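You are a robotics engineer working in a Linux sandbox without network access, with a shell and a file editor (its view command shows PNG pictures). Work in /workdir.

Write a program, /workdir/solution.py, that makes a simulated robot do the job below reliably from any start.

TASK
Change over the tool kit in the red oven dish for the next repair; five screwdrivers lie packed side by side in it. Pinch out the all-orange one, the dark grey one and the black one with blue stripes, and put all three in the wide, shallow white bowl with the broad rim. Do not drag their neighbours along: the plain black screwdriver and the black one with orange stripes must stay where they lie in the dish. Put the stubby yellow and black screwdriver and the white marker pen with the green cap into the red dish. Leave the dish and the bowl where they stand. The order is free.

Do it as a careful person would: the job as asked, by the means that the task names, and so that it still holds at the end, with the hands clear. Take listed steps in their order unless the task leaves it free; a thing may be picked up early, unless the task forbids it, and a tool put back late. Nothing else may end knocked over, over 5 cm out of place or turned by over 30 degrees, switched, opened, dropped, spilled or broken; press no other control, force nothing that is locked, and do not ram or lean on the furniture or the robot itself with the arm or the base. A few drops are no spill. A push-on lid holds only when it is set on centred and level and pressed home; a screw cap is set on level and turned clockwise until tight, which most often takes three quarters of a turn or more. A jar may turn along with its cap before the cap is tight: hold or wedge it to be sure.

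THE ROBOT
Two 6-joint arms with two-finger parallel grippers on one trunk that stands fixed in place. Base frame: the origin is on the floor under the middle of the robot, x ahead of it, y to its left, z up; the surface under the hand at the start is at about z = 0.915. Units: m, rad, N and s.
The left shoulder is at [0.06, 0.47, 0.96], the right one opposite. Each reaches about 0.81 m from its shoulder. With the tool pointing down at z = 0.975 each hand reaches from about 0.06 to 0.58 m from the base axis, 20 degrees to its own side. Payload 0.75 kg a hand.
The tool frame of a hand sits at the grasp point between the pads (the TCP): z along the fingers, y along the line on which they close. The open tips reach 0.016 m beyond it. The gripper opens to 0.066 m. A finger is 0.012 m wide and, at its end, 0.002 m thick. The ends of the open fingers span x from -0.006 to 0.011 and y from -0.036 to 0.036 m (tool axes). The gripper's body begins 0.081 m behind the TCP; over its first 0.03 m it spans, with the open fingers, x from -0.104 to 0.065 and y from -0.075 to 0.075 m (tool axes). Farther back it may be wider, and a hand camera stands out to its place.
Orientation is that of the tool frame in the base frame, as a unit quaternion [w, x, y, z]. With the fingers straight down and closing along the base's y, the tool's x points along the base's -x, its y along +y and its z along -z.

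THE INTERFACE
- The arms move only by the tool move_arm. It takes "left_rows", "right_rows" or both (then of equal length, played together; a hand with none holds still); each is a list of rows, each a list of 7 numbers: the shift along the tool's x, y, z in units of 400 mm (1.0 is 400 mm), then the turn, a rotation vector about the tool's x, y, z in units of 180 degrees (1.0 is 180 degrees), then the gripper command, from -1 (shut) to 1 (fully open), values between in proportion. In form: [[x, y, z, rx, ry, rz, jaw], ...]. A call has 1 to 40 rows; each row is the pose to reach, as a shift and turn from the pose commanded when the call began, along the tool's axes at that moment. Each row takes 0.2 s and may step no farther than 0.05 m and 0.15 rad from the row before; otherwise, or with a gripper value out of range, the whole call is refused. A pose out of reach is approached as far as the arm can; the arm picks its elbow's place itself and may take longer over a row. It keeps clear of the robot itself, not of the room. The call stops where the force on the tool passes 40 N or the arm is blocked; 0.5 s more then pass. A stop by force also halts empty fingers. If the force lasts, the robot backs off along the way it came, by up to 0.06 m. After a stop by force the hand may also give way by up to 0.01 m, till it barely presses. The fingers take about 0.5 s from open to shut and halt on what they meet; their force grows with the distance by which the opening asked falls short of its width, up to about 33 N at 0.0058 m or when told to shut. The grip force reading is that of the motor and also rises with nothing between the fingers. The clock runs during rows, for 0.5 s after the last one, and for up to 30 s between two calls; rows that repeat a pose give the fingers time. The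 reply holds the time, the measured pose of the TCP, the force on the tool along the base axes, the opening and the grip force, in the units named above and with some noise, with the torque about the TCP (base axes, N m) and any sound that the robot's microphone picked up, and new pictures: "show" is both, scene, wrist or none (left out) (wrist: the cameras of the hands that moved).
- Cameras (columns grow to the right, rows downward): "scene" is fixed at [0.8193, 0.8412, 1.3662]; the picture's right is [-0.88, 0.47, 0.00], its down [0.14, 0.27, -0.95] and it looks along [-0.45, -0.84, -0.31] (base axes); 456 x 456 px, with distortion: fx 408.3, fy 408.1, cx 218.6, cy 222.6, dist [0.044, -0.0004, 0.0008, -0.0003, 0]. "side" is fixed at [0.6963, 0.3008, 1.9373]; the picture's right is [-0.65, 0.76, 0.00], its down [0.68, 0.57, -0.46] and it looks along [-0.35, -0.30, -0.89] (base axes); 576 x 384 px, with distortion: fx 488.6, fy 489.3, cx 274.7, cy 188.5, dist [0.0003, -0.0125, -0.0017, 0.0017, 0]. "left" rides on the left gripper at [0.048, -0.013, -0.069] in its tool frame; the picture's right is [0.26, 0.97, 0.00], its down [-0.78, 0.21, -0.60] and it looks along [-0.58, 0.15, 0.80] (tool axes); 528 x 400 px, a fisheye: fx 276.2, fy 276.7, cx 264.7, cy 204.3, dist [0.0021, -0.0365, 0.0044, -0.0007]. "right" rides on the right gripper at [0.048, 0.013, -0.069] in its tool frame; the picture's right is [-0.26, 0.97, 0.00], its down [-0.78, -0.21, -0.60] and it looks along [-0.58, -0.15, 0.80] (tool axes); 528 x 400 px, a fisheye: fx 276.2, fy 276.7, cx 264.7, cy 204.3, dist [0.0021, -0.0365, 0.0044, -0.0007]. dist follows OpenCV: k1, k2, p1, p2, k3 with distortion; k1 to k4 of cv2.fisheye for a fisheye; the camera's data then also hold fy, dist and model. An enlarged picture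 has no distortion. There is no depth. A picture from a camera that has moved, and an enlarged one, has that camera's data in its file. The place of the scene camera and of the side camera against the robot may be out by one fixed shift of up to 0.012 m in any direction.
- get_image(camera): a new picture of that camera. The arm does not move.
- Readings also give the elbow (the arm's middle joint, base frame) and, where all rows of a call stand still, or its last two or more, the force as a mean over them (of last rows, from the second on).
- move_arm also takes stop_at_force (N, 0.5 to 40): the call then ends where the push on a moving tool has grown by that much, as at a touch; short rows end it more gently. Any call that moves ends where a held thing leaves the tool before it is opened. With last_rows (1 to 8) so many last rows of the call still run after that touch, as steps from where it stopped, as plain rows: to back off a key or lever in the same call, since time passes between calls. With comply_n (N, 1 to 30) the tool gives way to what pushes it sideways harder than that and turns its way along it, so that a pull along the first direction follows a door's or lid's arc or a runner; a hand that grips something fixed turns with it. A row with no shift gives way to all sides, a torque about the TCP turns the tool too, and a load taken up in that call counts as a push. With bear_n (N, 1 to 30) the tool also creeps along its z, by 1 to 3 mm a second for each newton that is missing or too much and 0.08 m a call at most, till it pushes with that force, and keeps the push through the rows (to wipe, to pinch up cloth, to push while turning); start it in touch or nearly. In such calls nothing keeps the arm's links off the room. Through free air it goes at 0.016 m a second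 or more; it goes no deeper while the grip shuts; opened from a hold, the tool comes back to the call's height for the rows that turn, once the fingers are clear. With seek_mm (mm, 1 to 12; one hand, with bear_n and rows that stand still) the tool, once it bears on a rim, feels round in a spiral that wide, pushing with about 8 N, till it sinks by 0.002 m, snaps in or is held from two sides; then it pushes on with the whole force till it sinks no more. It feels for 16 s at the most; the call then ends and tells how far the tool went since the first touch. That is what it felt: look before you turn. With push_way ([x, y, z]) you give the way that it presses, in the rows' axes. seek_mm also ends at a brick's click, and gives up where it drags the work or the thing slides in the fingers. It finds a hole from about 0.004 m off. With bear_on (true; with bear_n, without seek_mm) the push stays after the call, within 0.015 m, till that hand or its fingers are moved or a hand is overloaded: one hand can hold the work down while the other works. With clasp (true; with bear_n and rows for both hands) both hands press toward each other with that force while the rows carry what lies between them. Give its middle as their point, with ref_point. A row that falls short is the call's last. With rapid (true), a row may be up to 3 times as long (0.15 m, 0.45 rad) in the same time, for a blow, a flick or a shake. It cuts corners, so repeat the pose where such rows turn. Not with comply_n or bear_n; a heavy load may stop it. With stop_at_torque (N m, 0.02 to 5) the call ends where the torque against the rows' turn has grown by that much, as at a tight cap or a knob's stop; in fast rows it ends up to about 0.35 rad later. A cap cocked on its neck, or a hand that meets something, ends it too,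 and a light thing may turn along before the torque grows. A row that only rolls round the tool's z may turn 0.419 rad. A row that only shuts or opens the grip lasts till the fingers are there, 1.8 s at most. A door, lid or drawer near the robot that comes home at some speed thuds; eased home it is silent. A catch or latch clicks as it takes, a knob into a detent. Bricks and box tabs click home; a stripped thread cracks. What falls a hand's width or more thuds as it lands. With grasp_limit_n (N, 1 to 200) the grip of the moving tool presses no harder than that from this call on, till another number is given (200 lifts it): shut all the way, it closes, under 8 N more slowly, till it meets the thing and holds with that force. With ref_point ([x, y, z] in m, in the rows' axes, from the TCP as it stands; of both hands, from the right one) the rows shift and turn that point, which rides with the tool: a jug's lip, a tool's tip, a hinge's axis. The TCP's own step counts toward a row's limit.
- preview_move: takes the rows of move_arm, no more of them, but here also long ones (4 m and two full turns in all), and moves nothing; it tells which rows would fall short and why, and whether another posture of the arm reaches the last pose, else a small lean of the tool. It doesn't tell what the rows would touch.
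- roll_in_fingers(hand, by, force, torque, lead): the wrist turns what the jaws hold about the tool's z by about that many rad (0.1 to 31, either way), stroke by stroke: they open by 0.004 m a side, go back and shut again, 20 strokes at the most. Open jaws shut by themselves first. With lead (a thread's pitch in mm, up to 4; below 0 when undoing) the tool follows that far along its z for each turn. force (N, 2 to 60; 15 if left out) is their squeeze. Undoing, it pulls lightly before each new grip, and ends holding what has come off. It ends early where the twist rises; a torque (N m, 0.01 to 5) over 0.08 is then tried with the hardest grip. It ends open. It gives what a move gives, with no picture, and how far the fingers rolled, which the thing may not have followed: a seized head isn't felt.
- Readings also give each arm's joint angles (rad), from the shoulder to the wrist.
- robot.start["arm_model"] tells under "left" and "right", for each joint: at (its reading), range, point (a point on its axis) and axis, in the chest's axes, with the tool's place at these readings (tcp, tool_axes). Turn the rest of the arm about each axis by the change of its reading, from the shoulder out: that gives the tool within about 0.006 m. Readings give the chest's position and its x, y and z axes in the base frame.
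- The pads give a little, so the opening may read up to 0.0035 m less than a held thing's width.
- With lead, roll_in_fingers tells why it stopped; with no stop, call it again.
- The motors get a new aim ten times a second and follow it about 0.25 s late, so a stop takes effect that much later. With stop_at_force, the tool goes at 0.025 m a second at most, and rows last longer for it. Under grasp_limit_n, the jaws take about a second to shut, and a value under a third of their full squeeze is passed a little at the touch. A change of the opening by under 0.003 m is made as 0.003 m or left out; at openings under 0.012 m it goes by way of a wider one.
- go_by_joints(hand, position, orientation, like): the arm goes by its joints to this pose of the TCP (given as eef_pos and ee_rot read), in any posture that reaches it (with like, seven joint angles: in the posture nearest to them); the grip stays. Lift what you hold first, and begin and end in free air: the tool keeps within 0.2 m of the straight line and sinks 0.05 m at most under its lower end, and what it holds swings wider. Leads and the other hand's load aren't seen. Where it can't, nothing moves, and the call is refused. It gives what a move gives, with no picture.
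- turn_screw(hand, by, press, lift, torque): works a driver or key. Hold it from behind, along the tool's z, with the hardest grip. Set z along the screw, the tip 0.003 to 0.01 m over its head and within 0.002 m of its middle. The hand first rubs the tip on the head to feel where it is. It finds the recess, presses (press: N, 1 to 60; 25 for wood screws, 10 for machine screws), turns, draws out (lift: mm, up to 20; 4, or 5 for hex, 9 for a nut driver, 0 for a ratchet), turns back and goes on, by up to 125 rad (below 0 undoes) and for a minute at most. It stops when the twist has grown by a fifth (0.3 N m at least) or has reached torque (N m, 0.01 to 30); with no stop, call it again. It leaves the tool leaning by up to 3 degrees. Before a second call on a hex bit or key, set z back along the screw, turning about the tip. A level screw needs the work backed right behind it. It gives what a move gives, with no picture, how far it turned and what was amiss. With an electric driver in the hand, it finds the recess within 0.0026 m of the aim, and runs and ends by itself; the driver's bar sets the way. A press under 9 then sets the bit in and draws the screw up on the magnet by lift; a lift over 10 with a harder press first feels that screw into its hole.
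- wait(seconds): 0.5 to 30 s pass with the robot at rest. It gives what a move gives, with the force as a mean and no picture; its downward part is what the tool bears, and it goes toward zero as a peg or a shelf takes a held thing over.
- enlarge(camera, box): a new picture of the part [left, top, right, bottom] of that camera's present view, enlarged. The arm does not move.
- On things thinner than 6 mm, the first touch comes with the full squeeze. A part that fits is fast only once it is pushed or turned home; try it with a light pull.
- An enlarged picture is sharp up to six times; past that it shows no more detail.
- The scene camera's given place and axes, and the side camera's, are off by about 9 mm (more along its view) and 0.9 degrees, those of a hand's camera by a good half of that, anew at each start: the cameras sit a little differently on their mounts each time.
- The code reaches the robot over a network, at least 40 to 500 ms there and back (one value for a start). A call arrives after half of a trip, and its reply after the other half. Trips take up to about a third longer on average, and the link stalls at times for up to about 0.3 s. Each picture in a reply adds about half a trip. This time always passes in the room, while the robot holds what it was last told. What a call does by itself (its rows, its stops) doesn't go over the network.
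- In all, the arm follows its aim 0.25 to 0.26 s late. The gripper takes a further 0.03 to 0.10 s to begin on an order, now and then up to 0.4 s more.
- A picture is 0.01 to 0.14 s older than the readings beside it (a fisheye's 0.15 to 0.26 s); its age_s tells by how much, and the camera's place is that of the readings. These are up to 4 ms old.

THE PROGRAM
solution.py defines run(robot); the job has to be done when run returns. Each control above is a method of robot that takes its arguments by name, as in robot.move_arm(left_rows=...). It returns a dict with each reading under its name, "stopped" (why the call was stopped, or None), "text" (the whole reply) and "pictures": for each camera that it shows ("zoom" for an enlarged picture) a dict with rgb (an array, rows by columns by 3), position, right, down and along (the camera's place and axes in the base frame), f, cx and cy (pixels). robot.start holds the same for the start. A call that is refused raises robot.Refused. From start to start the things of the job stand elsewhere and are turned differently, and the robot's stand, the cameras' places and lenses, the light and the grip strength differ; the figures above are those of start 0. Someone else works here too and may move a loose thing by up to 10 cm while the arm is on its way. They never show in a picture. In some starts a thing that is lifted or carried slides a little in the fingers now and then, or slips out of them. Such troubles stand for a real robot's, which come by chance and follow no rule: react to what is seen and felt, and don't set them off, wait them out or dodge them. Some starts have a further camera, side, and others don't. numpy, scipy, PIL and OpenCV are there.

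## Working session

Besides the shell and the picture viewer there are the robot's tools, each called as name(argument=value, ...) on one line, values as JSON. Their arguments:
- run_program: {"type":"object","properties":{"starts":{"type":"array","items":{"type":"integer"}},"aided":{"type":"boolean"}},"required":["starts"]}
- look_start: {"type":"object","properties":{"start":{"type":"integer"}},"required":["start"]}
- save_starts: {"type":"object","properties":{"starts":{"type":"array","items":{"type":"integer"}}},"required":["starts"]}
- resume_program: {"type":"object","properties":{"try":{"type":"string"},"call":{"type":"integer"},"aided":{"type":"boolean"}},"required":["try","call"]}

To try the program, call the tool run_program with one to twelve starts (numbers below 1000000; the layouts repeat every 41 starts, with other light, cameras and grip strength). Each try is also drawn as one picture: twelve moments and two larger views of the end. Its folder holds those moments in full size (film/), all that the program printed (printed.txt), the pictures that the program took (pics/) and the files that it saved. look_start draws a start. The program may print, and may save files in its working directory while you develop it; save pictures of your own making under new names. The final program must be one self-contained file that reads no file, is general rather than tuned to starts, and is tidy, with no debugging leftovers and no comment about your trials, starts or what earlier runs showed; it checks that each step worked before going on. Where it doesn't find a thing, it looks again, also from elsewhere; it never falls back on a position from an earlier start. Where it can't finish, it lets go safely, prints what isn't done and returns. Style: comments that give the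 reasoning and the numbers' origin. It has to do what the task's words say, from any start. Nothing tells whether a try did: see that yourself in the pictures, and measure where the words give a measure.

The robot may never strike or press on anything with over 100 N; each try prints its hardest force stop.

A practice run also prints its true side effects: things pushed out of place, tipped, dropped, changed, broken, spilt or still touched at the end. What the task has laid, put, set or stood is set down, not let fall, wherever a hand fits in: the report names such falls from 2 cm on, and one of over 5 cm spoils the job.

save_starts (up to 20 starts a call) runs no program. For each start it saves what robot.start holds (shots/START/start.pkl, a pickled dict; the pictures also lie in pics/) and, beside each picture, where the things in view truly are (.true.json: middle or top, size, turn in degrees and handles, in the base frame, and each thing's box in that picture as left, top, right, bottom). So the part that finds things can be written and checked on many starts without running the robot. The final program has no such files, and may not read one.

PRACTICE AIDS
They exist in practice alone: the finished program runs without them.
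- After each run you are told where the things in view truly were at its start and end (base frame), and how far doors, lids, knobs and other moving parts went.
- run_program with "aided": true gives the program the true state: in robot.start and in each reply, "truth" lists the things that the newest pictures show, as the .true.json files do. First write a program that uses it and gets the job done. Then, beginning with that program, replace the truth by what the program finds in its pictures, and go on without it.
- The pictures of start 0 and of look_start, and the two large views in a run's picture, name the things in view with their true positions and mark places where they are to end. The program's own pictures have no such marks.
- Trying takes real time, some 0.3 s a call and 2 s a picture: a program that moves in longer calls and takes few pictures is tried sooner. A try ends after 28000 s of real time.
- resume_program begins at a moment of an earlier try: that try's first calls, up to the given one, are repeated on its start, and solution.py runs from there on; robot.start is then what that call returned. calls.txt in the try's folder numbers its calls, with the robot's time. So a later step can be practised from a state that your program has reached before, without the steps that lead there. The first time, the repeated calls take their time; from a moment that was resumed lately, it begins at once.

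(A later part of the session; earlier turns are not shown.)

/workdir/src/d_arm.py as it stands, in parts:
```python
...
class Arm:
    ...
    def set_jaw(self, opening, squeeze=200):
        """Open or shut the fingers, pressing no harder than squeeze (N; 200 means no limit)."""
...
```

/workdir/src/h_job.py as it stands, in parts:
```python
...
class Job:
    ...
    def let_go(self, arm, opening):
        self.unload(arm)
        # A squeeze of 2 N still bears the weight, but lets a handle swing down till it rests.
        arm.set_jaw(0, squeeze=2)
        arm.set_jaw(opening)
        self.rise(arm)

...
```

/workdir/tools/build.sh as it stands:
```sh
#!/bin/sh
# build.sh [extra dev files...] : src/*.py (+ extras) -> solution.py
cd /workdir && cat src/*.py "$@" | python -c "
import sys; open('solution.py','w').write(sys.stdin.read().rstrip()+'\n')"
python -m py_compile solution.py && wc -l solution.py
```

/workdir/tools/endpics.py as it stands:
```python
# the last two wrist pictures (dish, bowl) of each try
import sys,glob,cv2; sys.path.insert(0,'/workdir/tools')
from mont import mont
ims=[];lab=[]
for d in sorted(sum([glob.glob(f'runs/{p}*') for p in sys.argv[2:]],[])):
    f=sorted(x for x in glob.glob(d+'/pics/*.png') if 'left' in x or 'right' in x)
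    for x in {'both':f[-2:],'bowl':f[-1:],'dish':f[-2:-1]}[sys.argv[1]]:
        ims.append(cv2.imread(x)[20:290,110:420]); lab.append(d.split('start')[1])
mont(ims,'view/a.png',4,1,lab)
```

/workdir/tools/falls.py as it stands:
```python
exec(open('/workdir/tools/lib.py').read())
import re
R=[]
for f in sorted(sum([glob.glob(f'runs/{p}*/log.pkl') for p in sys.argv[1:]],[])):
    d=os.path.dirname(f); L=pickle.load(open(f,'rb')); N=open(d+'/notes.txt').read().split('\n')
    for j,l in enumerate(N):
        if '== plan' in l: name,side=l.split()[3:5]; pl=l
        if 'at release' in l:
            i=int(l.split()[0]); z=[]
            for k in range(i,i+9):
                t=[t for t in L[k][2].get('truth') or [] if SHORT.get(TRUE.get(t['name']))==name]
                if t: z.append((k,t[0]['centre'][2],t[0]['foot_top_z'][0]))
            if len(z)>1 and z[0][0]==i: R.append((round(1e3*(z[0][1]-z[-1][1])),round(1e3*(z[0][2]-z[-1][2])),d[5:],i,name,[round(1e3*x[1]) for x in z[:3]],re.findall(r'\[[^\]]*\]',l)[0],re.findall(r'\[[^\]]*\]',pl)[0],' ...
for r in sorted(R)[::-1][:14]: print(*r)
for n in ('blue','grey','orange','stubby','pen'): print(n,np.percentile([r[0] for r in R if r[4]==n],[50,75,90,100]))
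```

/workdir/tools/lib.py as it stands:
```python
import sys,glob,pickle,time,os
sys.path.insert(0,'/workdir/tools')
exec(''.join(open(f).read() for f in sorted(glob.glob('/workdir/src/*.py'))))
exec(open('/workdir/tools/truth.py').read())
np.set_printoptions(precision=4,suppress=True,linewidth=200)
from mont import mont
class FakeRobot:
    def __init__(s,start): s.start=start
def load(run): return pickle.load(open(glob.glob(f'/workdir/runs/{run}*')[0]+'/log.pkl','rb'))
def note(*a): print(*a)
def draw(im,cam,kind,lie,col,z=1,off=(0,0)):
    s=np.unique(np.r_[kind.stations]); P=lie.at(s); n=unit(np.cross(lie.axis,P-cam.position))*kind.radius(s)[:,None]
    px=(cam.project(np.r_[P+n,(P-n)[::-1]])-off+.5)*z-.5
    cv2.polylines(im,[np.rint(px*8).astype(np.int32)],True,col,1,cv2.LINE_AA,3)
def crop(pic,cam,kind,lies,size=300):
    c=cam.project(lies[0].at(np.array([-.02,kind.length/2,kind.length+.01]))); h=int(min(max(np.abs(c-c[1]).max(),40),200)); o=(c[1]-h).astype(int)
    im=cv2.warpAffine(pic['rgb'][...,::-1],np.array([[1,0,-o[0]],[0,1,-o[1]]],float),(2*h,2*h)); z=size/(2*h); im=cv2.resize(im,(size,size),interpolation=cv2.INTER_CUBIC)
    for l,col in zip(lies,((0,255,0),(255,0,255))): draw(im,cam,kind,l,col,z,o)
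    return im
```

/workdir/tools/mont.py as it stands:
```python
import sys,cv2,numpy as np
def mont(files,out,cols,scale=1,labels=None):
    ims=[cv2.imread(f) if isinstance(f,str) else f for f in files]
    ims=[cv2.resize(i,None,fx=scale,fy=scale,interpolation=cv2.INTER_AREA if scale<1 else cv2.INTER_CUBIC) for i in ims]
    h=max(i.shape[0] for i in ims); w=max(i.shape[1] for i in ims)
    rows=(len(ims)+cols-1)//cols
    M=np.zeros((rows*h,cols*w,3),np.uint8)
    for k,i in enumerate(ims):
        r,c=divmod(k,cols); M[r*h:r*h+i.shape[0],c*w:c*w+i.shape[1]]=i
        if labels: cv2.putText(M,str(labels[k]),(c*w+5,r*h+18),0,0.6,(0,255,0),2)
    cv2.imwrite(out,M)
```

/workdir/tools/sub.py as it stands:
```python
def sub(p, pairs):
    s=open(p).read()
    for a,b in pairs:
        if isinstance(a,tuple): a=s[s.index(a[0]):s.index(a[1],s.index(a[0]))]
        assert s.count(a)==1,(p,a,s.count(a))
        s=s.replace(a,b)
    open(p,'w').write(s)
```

resume_program(try="025_start319", call=69, aided=true)

```text
start 319: the program ran to its end; ended at 162 s after 7 calls; force stops 0; side effects: none; picture: runs/026_start319/film.png
truly, at the start (base frame, m): grey cross-head screwdriver middle [0.382, -0.12, 0.936], turned -90.0 degrees; pasta bowl middle [0.73, -0.143, 0.937], turned -84.0 degrees; black and blue cross-head screwdriver middle [0.45, -0.13, 0.937], turned -90.0 degrees; orange flat screwdriver middle [0.347, -0.115, 0.935], turned -90.0 degrees; stubby screwdriver middle [0.701, -0.315, 0.931], turned -28.0 degrees; oven dish middle [0.38, -0.13, 0.945], turned -90.0 degrees; marker pen middle [0.404, 0.236, 0.924], turned -63.0 degrees; plain black flat screwdriver middle [0.312, -0.12, 0.936], turned -90.0 degrees; black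 and orange flat screwdriver middle [0.416, -0.128, 0.935], turned -90.0 degrees; long cross-head screwdriver middle [0.528, 0.513, 0.928], turned -87.0 degrees; probe thermometer middle [0.575, 0.505, 0.923], turned -90.0 degrees; teaspoon middle [0.56, 0.72, 0.922], turned -2.0 degrees; black probe middle [0.589, 0.245, 0.921], turned 180.0 degrees
truly, at the end (base frame, m): grey cross-head screwdriver middle [0.677, -0.163, 0.953], turned 170.0 degrees; pasta bowl middle [0.729, -0.143, 0.937], turned -84.0 degrees; black and blue cross-head screwdriver middle [0.674, -0.133, 0.954], turned 170.0 degrees; orange flat screwdriver middle [0.692, -0.105, 0.951], turned 173.0 degrees; stubby screwdriver middle [0.701, -0.315, 0.931], turned -28.0 degrees; oven dish middle [0.38, -0.13, 0.945], turned -90.0 degrees; marker pen middle [0.404, 0.236, 0.924], turned -63.0 degrees; red test lead middle [0.717, 0.066, 0.917]; red probe middle [0.589, 0.095, 0.921], turned -180.0 degrees; black and orange flat screwdriver middle [0.408, -0.128, 0.933], turned -90.0 degrees; multimeter middle [0.6, 0.17, 0.93], turned -90.0 degrees; multimeter dial middle [0.579, 0.17, 0.95], turned to -60.0 degrees (shut -60.0, open 60.0); long cross-head screwdriver middle [0.528, 0.513, 0.928], turned -87.0 degrees; plain black flat screwdriver middle [0.304, -0.12, 0.934], turned -90.0 degrees; black probe middle [0.589, 0.245, 0.921], turned 180.0 degrees; probe thermometer middle [0.575, 0.505, 0.923], turned -90.0 degrees
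truly, parts that move: multimeter dial turns from -60 (shut) to 60 (open) degrees: -60 at the start, -60 to -60 on the way, -60 at the end
[(976, 953)]
157.0 0.005 3.1 [(964, 932)]
157.9 0.005 2.5 [(964, 932)]
158.7 0.005 3.1 [(964, 932)]
159.6 0.005 2.9 [(964, 932)]
160.4 0.005 3.5 [(964, 932)]
161.3 0.005 2.9 [(964, 932)]
162.1 0.0171 0.1 [(951, 915)]
```

```bash
cd /workdir && python - <<'E'
import sys; sys.path.insert(0,'tools')
from sub import sub
sub('src/h_job.py',[
("""        # A squeeze of 2 N still bears the weight, but lets a handle swing down till it rests.
        arm.set_jaw(0, squeeze=2)
""","""        # The lightest squeeze still guides the thing, but lets its handle swing down till it rests.
        arm.set_jaw(0, squeeze=1)
"""),
])
E
sed -i 's/if len(z)>1 and z\[0\]\[0\]==i: R/z=z[1:]\n            if len(z)>1 and z[0][0]==i+1: R/' tools/falls.py
awk 'length>100' src/*.py; tools/build.sh tools/truth.py tools/watch.py tools/devlog.py
```

```text
1885 solution.py
```

run_program(starts=[328,355,358,360,362,366,367,339], aided=true)

```text
start 328: the program ran to its end; ended at 293 s after 142 calls; force stops 0; side effects: none; picture: runs/027_start328/film.png
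truly, at the start (base frame, m): grey cross-head screwdriver middle [0.432, -0.07, 0.936], turned -90.0 degrees; pasta bowl middle [0.67, -0.08, 0.937], turned -90.0 degrees; black and blue cross-head screwdriver middle [0.5, -0.08, 0.937], turned -90.0 degrees; orange flat screwdriver middle [0.397, -0.065, 0.935], turned -90.0 degrees; stubby screwdriver middle [0.589, -0.304, 0.931], turned 156.0 degrees; oven dish middle [0.43, -0.08, 0.945], turned -90.0 degrees; marker pen middle [0.357, 0.218, 0.924], turned 66.0 degrees; plain black flat screwdriver middle [0.362, -0.07, 0.936], turned -90.0 degrees; black and orange flat screwdriver middle [0.466, -0.078, 0.935], turned -90.0 degrees; long cross-head screwdriver middle [0.578, 0.563, 0.928], turned -87.0 degrees; probe thermometer middle [0.625, 0.555, 0.923], turned -90.0 degrees
truly, at the end (base frame, m): grey cross-head screwdriver middle [0.626, -0.108, 0.952], turned -116.0 degrees; pasta bowl middle [0.67, -0.08, 0.937], turned -90.0 degrees; black and blue cross-head screwdriver middle [0.648, -0.131, 0.954], turned -125.0 degrees; orange flat screwdriver middle [0.645, -0.049, 0.965], turned -164.0 degrees; stubby screwdriver middle [0.405, -0.139, 0.935], turned -105.0 degrees; oven dish middle [0.43, -0.08, 0.945], turned -90.0 degrees; marker pen middle [0.428, -0.031, 0.93], turned -75.0 degrees; long cross-head screwdriver middle [0.578, 0.563, 0.928], turned -87.0 degrees
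truly, parts that move: centre right drawer slides from 0 (shut) to 420 (open) mm: 0 at the start, 0 to 0 on the way, 0 at the end; multimeter dial turns from -60 (shut) to 60 (open) degrees: -60 at the start, -60 to -60 on the way, -60 at the end; centre left drawer slides from 0 (shut) to 420 (open) mm: 0 at the start, 0 to 0 on the way, 0 at the end

start 355: the program ran to its end; ended at 295 s after 136 calls; force stops 0; side effects: none; picture: runs/027_start355/film.png
truly, at the start (base frame, m): grey cross-head screwdriver middle [0.432, -0.07, 0.936], turned -90.0 degrees; pasta bowl middle [0.69, -0.085, 0.937], turned -91.0 degrees; black and blue cross-head screwdriver middle [0.5, -0.08, 0.937], turned -90.0 degrees; orange flat screwdriver middle [0.397, -0.065, 0.935], turned -90.0 degrees; stubby screwdriver middle [0.621, -0.29, 0.931], turned -86.0 degrees; oven dish middle [0.43, -0.08, 0.945], turned -90.0 degrees; marker pen middle [0.471, 0.19, 0.924], turned -169.0 degrees; plain black flat screwdriver middle [0.362, -0.07, 0.936], turned -90.0 degrees; black and orange flat screwdriver middle [0.466, -0.078, 0.935], turned -90.0 degrees; long cross-head screwdriver middle [0.578, 0.563, 0.928], turned -87.0 degrees; probe thermometer middle [0.625, 0.555, 0.923], turned -90.0 degrees
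truly, at the end (base frame, m): grey cross-head screwdriver middle [0.647, -0.108, 0.952], turned 179.0 degrees; pasta bowl middle [0.69, -0.085, 0.937], turned -90.0 degrees; black and blue cross-head screwdriver middle [0.638, -0.078, 0.954], turned 179.0 degrees; orange flat screwdriver middle [0.653, -0.049, 0.95], turned 177.0 degrees; stubby screwdriver middle [0.417, -0.138, 0.935], turned -107.0 degrees; oven dish middle [0.43, -0.08, 0.945], turned -90.0 degrees; marker pen middle [0.417, -0.034, 0.93], turned 60.0 degrees; long cross-head screwdriver middle [0.578, 0.563, 0.928], turned -87.0 degrees
truly, parts that move: centre right drawer slides from 0 (shut) to 420 (open) mm: 0 at the start, 0 to 0 on the way, 0 at the end; multimeter dial turns from -60 (shut) to 60 (open) degrees: -60 at the start, -60 to -60 on the way, -60 at the end; centre left drawer slides from 0 (shut) to 420 (open) mm: 0 at the start, 0 to 0 on the way, 0 at the end

start 358: the program ran to its end; ended at 327 s after 149 calls; force stops 0; side effects: none; picture: runs/027_start358/film.png
truly, at the start (base frame, m): grey cross-head screwdriver middle [0.382, 0.08, 0.936], turned -90.0 degrees; pasta bowl middle [0.653, 0.051, 0.937], turned 93.0 degrees; black and blue cross-head screwdriver middle [0.45, 0.07, 0.937], turned -90.0 degrees; orange flat screwdriver middle [0.347, 0.085, 0.935], turned -90.0 degrees; stubby screwdriver middle [0.576, -0.163, 0.931], turned -8.0 degrees; oven dish middle [0.38, 0.07, 0.945], turned -90.0 degrees; marker pen middle [0.288, 0.35, 0.924], turned 41.0 degrees; plain black flat screwdriver middle [0.312, 0.08, 0.936], turned -90.0 degrees; black and orange flat screwdriver middle [0.416, 0.072, 0.935], turned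 -90.0 degrees; beach towel middle [0.393, -0.698, 0.878], its own corners [[0.208, -0.113, 0.871], [0.209, -1.04, 0.552], [0.548, -1.206, 0.836], [0.865, -0.353, 0.918]], 70% lying open; multimeter dial middle [0.579, 0.37, 0.95], turned to -60.0 degrees (shut -60.0, open 60.0); red probe middle [0.589, 0.295, 0.921], turned -180.0 degrees; multimeter middle [0.6, 0.37, 0.93], turned -90.0 degrees
truly, at the end (base frame, m): grey cross-head screwdriver middle [0.626, 0.085, 0.951], turned 111.0 degrees; pasta bowl middle [0.652, 0.052, 0.937], turned 94.0 degrees; black and blue cross-head screwdriver middle [0.648, 0.11, 0.955], turned 116.0 degrees; orange flat screwdriver middle [0.601, 0.073, 0.952], turned 111.0 degrees; stubby screwdriver middle [0.357, 0.033, 0.935], turned 90.0 degrees; oven dish middle [0.38, 0.07, 0.945], turned -90.0 degrees; marker pen middle [0.366, 0.124, 0.93], turned 105.0 degrees; multimeter dial middle [0.579, 0.37, 0.95], turned to -60.0 degrees (shut -60.0, open 60.0); plain black flat screwdriver middle [0.305, 0.08, 0.934], turned -90.0 degrees; multimeter middle [0.6, 0.37, 0.93], turned -90.0 degrees; black probe middle [0.589, 0.445, 0.921], turned 180.0 degrees; black and orange flat screwdriver middle [0.408, 0.072, 0.933], turned -90.0 degrees; beach towel middle [0.393, -0.698, 0.878], its own corners [[0.208, -0.113, 0.871], [0.209, -1.04, 0.552], [0.548, -1.206, 0.836], [0.865, -0.353, 0.918]], 70% lying open; red probe middle [0.589, 0.295, 0.921], turned -180.0 degrees
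truly, parts that move: multimeter dial turns from -60 (shut) to 60 (open) degrees: -60 at the start, -60 to -60 on the way, -60 at the end; centre left drawer slides from 0 (shut) to 420 (open) mm: 0 at the start, 0 to 0 on the way, 0 at the end

start 360: the program ran to its end; ended at 329 s after 147 calls; force stops 1, the hardest at 40 N; side effects: none; picture: runs/027_start360/film.png
truly, at the start (base frame, m): grey cross-head screwdriver middle [0.382, -0.12, 0.936], turned -90.0 degrees; pasta bowl middle [0.73, -0.143, 0.937], turned -84.0 degrees; black and blue cross-head screwdriver middle [0.45, -0.13, 0.937], turned -90.0 degrees; orange flat screwdriver middle [0.347, -0.115, 0.935], turned -90.0 degrees; stubby screwdriver middle [0.701, -0.315, 0.931], turned -28.0 degrees; oven dish middle [0.38, -0.13, 0.945], turned -90.0 degrees; marker pen middle [0.404, 0.236, 0.924], turned -63.0 degrees; plain black flat screwdriver middle [0.312, -0.12, 0.936], turned -90.0 degrees; black and orange flat screwdriver middle [0.416, -0.128, 0.935], turned -90.0 degrees; long cross-head screwdriver middle [0.528, 0.513, 0.928], turned -87.0 degrees; probe thermometer middle [0.575, 0.505, 0.923], turned -90.0 degrees; outer right drawer middle [0.437, 0.555, 0.752], slid to 0.0 (shut 0.0, open 0.42); teaspoon middle [0.56, 0.72, 0.922], turned -2.0 degrees; black probe middle [0.589, 0.245, 0.921], turned 180.0 degrees; centre right drawer middle [0.437, -0.291, 0.752], slid to 0.0 (shut 0.0, open 0.42)
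truly, at the end (base frame, m): grey cross-head screwdriver middle [0.689, -0.169, 0.952], turned -179.0 degrees; pasta bowl middle [0.73, -0.143, 0.937], turned -84.0 degrees; black and blue cross-head screwdriver middle [0.672, -0.14, 0.955], turned -178.0 degrees; orange flat screwdriver middle [0.689, -0.11, 0.95], turned -177.0 degrees; stubby screwdriver middle [0.345, -0.17, 0.935], turned 106.0 degrees; oven dish middle [0.38, -0.13, 0.945], turned -90.0 degrees; marker pen middle [0.364, -0.08, 0.93], turned -90.0 degrees; long cross-head screwdriver middle [0.528, 0.513, 0.928], turned -87.0 degrees; probe thermometer middle [0.575, 0.505, 0.923], turned -90.0 degrees; plain black flat screwdriver middle [0.305, -0.12, 0.934], turned -90.0 degrees; black probe middle [0.589, 0.245, 0.921], turned 180.0 degrees; multimeter dial middle [0.579, 0.17, 0.95], turned to -60.0 degrees (shut -60.0, open 60.0); black and orange flat screwdriver middle [0.407, -0.127, 0.933], turned -90.0 degrees
truly, parts that move: outer right drawer slides from 0 (shut) to 420 (open) mm: 0 at the start, 0 to 0 on the way, 0 at the end; centre right drawer slides from 0 (shut) to 420 (open) mm: 0 at the start, 0 to 0 on the way, 0 at the end; multimeter dial turns from -60 (shut) to 60 (open) degrees: -60 at the start, -60 to -60 on the way, -60 at the end; centre left drawer slides from 0 (shut) to 420 (open) mm: 0 at the start, 0 to 0 on the way, 0 at the end

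start 362: the program ran to its end; ended at 311 s after 140 calls; force stops 0; side effects: none; picture: runs/027_start362/film.png
truly, at the start (base frame, m): grey cross-head screwdriver middle [0.432, -0.07, 0.936], turned -90.0 degrees; pasta bowl middle [0.697, -0.106, 0.937], turned 73.0 degrees; black and blue cross-head screwdriver middle [0.5, -0.08, 0.937], turned -90.0 degrees; orange flat screwdriver middle [0.397, -0.065, 0.935], turned -90.0 degrees; stubby screwdriver middle [0.604, -0.322, 0.931], turned -120.0 degrees; oven dish middle [0.43, -0.08, 0.945], turned -90.0 degrees; marker pen middle [0.47, 0.207, 0.924], turned 41.0 degrees; plain black flat screwdriver middle [0.362, -0.07, 0.936], turned -90.0 degrees; black and orange flat screwdriver middle [0.466, -0.078, 0.935], turned -90.0 degrees; long cross-head screwdriver middle [0.578, 0.563, 0.928], turned -87.0 degrees; probe thermometer middle [0.625, 0.555, 0.923], turned -90.0 degrees
truly, at the end (base frame, m): grey cross-head screwdriver middle [0.653, -0.116, 0.951], turned 176.0 degrees; pasta bowl middle [0.692, -0.105, 0.937], turned 78.0 degrees; black and blue cross-head screwdriver middle [0.64, -0.084, 0.954], turned 176.0 degrees; orange flat screwdriver middle [0.669, -0.144, 0.955], turned 180.0 degrees; stubby screwdriver middle [0.411, -0.141, 0.935], turned -73.0 degrees; oven dish middle [0.43, -0.08, 0.945], turned -90.0 degrees; marker pen middle [0.416, -0.029, 0.93], turned 105.0 degrees; long cross-head screwdriver middle [0.578, 0.563, 0.928], turned -87.0 degrees
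truly, parts that move: centre right drawer slides from 0 (shut) to 420 (open) mm: 0 at the start, 0 to 0 on the way, 0 at the end; multimeter dial turns from -60 (shut) to 60 (open) degrees: -60 at the start, -60 to -60 on the way, -60 at the end; centre left drawer slides from 0 (shut) to 420 (open) mm: 0 at the start, 0 to 0 on the way, 0 at the end

start 366: the program ran to its end; ended at 285 s after 145 calls; force stops 1, the hardest at 40 N; side effects: none; picture: runs/027_start366/film.png
truly, at the start (base frame, m): grey cross-head screwdriver middle [0.432, -0.07, 0.936], turned -90.0 degrees; pasta bowl middle [0.687, -0.078, 0.937], turned -86.0 degrees; black and blue cross-head screwdriver middle [0.5, -0.08, 0.937], turned -90.0 degrees; orange flat screwdriver middle [0.397, -0.065, 0.935], turned -90.0 degrees; stubby screwdriver middle [0.678, -0.305, 0.931], turned -127.0 degrees; oven dish middle [0.43, -0.08, 0.945], turned -90.0 degrees; marker pen middle [0.483, 0.299, 0.924], turned -56.0 degrees; plain black flat screwdriver middle [0.362, -0.07, 0.936], turned -90.0 degrees; black and orange flat screwdriver middle [0.466, -0.078, 0.935], turned -90.0 degrees; long cross-head screwdriver middle [0.578, 0.563, 0.928], turned -87.0 degrees; probe thermometer middle [0.625, 0.555, 0.923], turned -90.0 degrees
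truly, at the end (base frame, m): grey cross-head screwdriver middle [0.646, -0.101, 0.952], turned -121.0 degrees; pasta bowl middle [0.687, -0.078, 0.937], turned -86.0 degrees; black and blue cross-head screwdriver middle [0.667, -0.127, 0.954], turned -120.0 degrees; orange flat screwdriver middle [0.7, -0.13, 0.951], turned -120.0 degrees; stubby screwdriver middle [0.403, -0.128, 0.938], turned 180.0 degrees; oven dish middle [0.43, -0.08, 0.945], turned -90.0 degrees; marker pen middle [0.419, -0.026, 0.93], turned -90.0 degrees; long cross-head screwdriver middle [0.578, 0.563, 0.928], turned -87.0 degrees
truly, parts that move: centre right drawer slides from 0 (shut) to 420 (open) mm: 0 at the start, 0 to 0 on the way, 0 at the end; multimeter dial turns from -60 (shut) to 60 (open) degrees: -60 at the start, -60 to -60 on the way, -60 at the end; centre left drawer slides from 0 (shut) to 420 (open) mm: 0 at the start, 0 to 0 on the way, 0 at the end

start 367: the program ran to its end; ended at 237 s after 125 calls; force stops 0; side effects: none; picture: runs/027_start367/film.png
truly, at the start (base frame, m): grey cross-head screwdriver middle [0.382, -0.02, 0.936], turned -90.0 degrees; pasta bowl middle [0.672, -0.05, 0.937], turned 1.0 degrees; black and blue cross-head screwdriver middle [0.45, -0.03, 0.937], turned -90.0 degrees; orange flat screwdriver middle [0.347, -0.015, 0.935], turned -90.0 degrees; stubby screwdriver middle [0.481, -0.246, 0.931], turned 170.0 degrees; oven dish middle [0.38, -0.03, 0.945], turned -90.0 degrees; marker pen middle [0.301, 0.219, 0.924], turned 47.0 degrees; plain black flat screwdriver middle [0.312, -0.02, 0.936], turned -90.0 degrees; black and orange flat screwdriver middle [0.416, -0.028, 0.935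], turned -90.0 degrees; multimeter dial middle [0.579, 0.27, 0.95], turned to -60.0 degrees (shut -60.0, open 60.0); red probe middle [0.589, 0.195, 0.921], turned -180.0 degrees; multimeter middle [0.6, 0.27, 0.93], turned -90.0 degrees
truly, at the end (base frame, m): grey cross-head screwdriver middle [0.648, -0.09, 0.951], turned -114.0 degrees; pasta bowl middle [0.672, -0.053, 0.937], turned -3.0 degrees; black and blue cross-head screwdriver middle [0.67, -0.114, 0.955], turned -114.0 degrees; orange flat screwdriver middle [0.626, -0.071, 0.951], turned -114.0 degrees; stubby screwdriver middle [0.352, -0.086, 0.935], turned -121.0 degrees; oven dish middle [0.38, -0.03, 0.945], turned -90.0 degrees; marker pen middle [0.368, 0.018, 0.93], turned 61.0 degrees; multimeter dial middle [0.579, 0.27, 0.95], turned to -60.0 degrees (shut -60.0, open 60.0); black probe middle [0.589, 0.345, 0.921], turned 180.0 degrees; multimeter middle [0.6, 0.27, 0.93], turned -90.0 degrees
truly, parts that move: multimeter dial turns from -60 (shut) to 60 (open) degrees: -60 at the start, -60 to -60 on the way, -60 at the end; centre right drawer slides from 0 (shut) to 420 (open) mm: 0 at the start, 0 to 0 on the way, 0 at the end; centre left drawer slides from 0 (shut) to 420 (open) mm: 0 at the start, 0 to 0 on the way, 0 at the end

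start 339: the program ran to its end; ended at 261 s after 128 calls; force stops 0; side effects: none; picture: runs/027_start339/film.png
truly, at the start (base frame, m): grey cross-head screwdriver middle [0.432, -0.07, 0.936], turned -90.0 degrees; pasta bowl middle [0.67, -0.08, 0.937], turned -90.0 degrees; black and blue cross-head screwdriver middle [0.5, -0.08, 0.937], turned -90.0 degrees; orange flat screwdriver middle [0.397, -0.065, 0.935], turned -90.0 degrees; stubby screwdriver middle [0.635, -0.269, 0.931], turned 6.0 degrees; oven dish middle [0.43, -0.08, 0.945], turned -90.0 degrees; marker pen middle [0.325, 0.181, 0.924], turned -50.0 degrees; plain black flat screwdriver middle [0.362, -0.07, 0.936], turned -90.0 degrees; black and orange flat screwdriver middle [0.466, -0.078, 0.935], turned -90.0 degrees; multimeter dial middle [0.629, 0.22, 0.95], turned to -60.0 degrees (shut -60.0, open 60.0); red probe middle [0.639, 0.145, 0.921], turned -180.0 degrees
truly, at the end (base frame, m): grey cross-head screwdriver middle [0.643, -0.107, 0.951], turned -120.0 degrees; pasta bowl middle [0.67, -0.08, 0.937], turned -90.0 degrees; black and blue cross-head screwdriver middle [0.661, -0.138, 0.954], turned -120.0 degrees; orange flat screwdriver middle [0.621, -0.089, 0.952], turned -121.0 degrees; stubby screwdriver middle [0.398, -0.118, 0.935], turned 90.0 degrees; oven dish middle [0.43, -0.08, 0.945], turned -90.0 degrees; marker pen middle [0.421, -0.032, 0.93], turned 105.0 degrees; long cross-head screwdriver middle [0.578, 0.563, 0.928], turned -87.0 degrees
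truly, parts that move: multimeter dial turns from -60 (shut) to 60 (open) degrees: -60 at the start, -60 to -60 on the way, -60 at the end; centre right drawer slides from 0 (shut) to 420 (open) mm: 0 at the start, 0 to 0 on the way, 0 at the end; centre left drawer slides from 0 (shut) to 420 (open) mm: 0 at the start, 0 to 0 on the way, 0 at the end
```

```bash
cd /workdir && python tools/falls.py 027 | cut -c1-150; python tools/rep.py 027; python tools/endpics.py bowl 027; grep -n "SETBACK\|== plan\|STOP" runs/027_start328/notes.txt | cut -c1-200
```

```text
15 11 027_start355 74 orange [965, 950, 950] [1.6 1.2 5.3] [-0.91  0.   -0.42] g 8.84 r 24.7
15 1 027_start360 61 grey [967, 952, 952] [0.4 2.2 7. ] [-0.94  0.   -0.34] g 1.42 r 28.7
14 15 027_start358 78 orange [966, 962, 952] [-0.1 -0.3  1.9] [-0.97  0.   -0.26] g 3.01 r 13.7
13 7 027_start360 36 blue [968, 955, 955] [-0.8  0.   0.8] [-0.94  0.   -0.34] g 5.12 r 33.1
13 5 027_start367 21 blue [967, 954, 954] [0.3 0.  4.1] [-0.94  0.   -0.34] g 9.10 r 6.24
12 15 027_start339 44 grey [963, 951, 951] [ 1.2 -0.4  3. ] [-0.94  0.   -0.34] g 4.36 r 14.8
12 13 027_start360 83 orange [962, 950, 950] [-0.1 -1.6 -0.1] [ 0.71 -0.   -0.71] g 19.8 r 19.0
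12 6 027_start366 29 blue [966, 954, 954] [ 1.4 -0.2  2.1] [-0.94  0.   -0.34] g 3.25 r 19.8
11 18 027_start366 79 orange [962, 951, 951] [1.  0.3 3.8] [-0.91  0.   -0.42] g 10.3 r 19.8
11 18 027_start366 55 grey [962, 951, 951] [-0.3  0.2  0. ] [-0.94  0.   -0.34] g 1.42 r 18.4
11 5 027_start328 50 grey [963, 958, 952] [ 1.2 -0.6  1.9] [-0.94  0.   -0.34] g 1.42 r 14.9
11 3 027_start358 30 blue [965, 954, 954] [ 1.6 -0.2  5.1] [-0.97  0.   -0.26] g 10.3 r 15.8
10 11 027_start339 67 orange [962, 958, 952] [0.  0.1 1.1] [-0.94  0.   -0.34] g 1.42 r 11.2
10 2 027_start355 23 blue [966, 956, 956] [-0.2  0.5  0.7] [-0.94  0.   -0.34] g 6.21 r 15.3
blue [10.5  12.25 13.   13.  ]
grey [ 9.5  11.25 12.9  15.  ]
orange [10.5 12.5 14.3 15. ]
stubby [2.5 3.  3.3 4. ]
pen [0.5 4.  4.3 5. ]
027_start328 143 looks 29 <blue r7> <grey r1> <orange r3> <stubby r1> <pen l2>
027_start339 129 looks 25 <blue r6> <grey r4> <orange r1> <stubby r4> <pen l2>
027_start355 137 looks 27 <blue r6> <grey r1> <orange r9> 74:r[2 1 5] <stubby r7> <pen l1>
027_start358 150 looks 32 <blue l10> 30:r[2 0 5] <grey l7> <orange l3> <stubby r2> <pen l1> 119:!marker pen is not seen where it was. <pen l1>
027_start360 148 looks 34 <blue r5> 33:inhand 4.010 [6.1 0. -9.3] <grey r1> 61:r[0 2 7] <orange r20> <stubby r7> <pen l2> 118:!marker pen has moved. <pen l2> 126:STOP move_arm stopped in row 1 (left hand): the force on
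027_start362 141 looks 28 <blue r4> 30:bowl[-1 1 2 2] 31:bowl[-2 0 -2 1] <grey r1> 53:r[-2 0 -6] 56:bowl[-2 -1 -1 1] <orange r4> <stubby r1> <pen l2> 118:g[4 3 10]
027_start366 146 looks 29 <blue r3> 33:STOP move_arm stopped in row 2 (right hand): the force o <grey r1> <orange r10> <stubby r3> <pen l2>
027_start367 126 looks 25 <blue r9> 18:inhand -22.9 [-22.5 0. 41.8] <grey r1> <orange r1> <stubby r0> <pen l1>
13:  9 == plan blue right 6.7477 [-0.94  0.   -0.34] [0.113 0.    0.05 ] [ 0.18  0.35 -0.92] [1.04 0.25 1.02 2.07]
29: 34 == plan grey right 1.4227 [-0.94  0.   -0.34] [0.108 0.    0.045] [-0.02  0.34 -0.94] [1.12 0.36 1.17 2.09]
45: 57 == plan orange right 2.9227 [-0.94  0.   -0.34] [0.104 0.    0.044] [-0.01  0.34 -0.94] [1.31 0.36 1.07 2.15]
62: 84 == plan stubby right 1.4227 [-0.94  0.   -0.34] [0.023 0.    0.014] [ 0.31 -0.14 -0.94] [ 0.91 -0.24  1.2  -2.24]
78:111 == plan pen left 1.6283 [ 0.91 -0.    0.42] [-0.058  0.    -0.018] [ 0.17  0.39 -0.91] [1.49 0.41 1.37 0.97]
```

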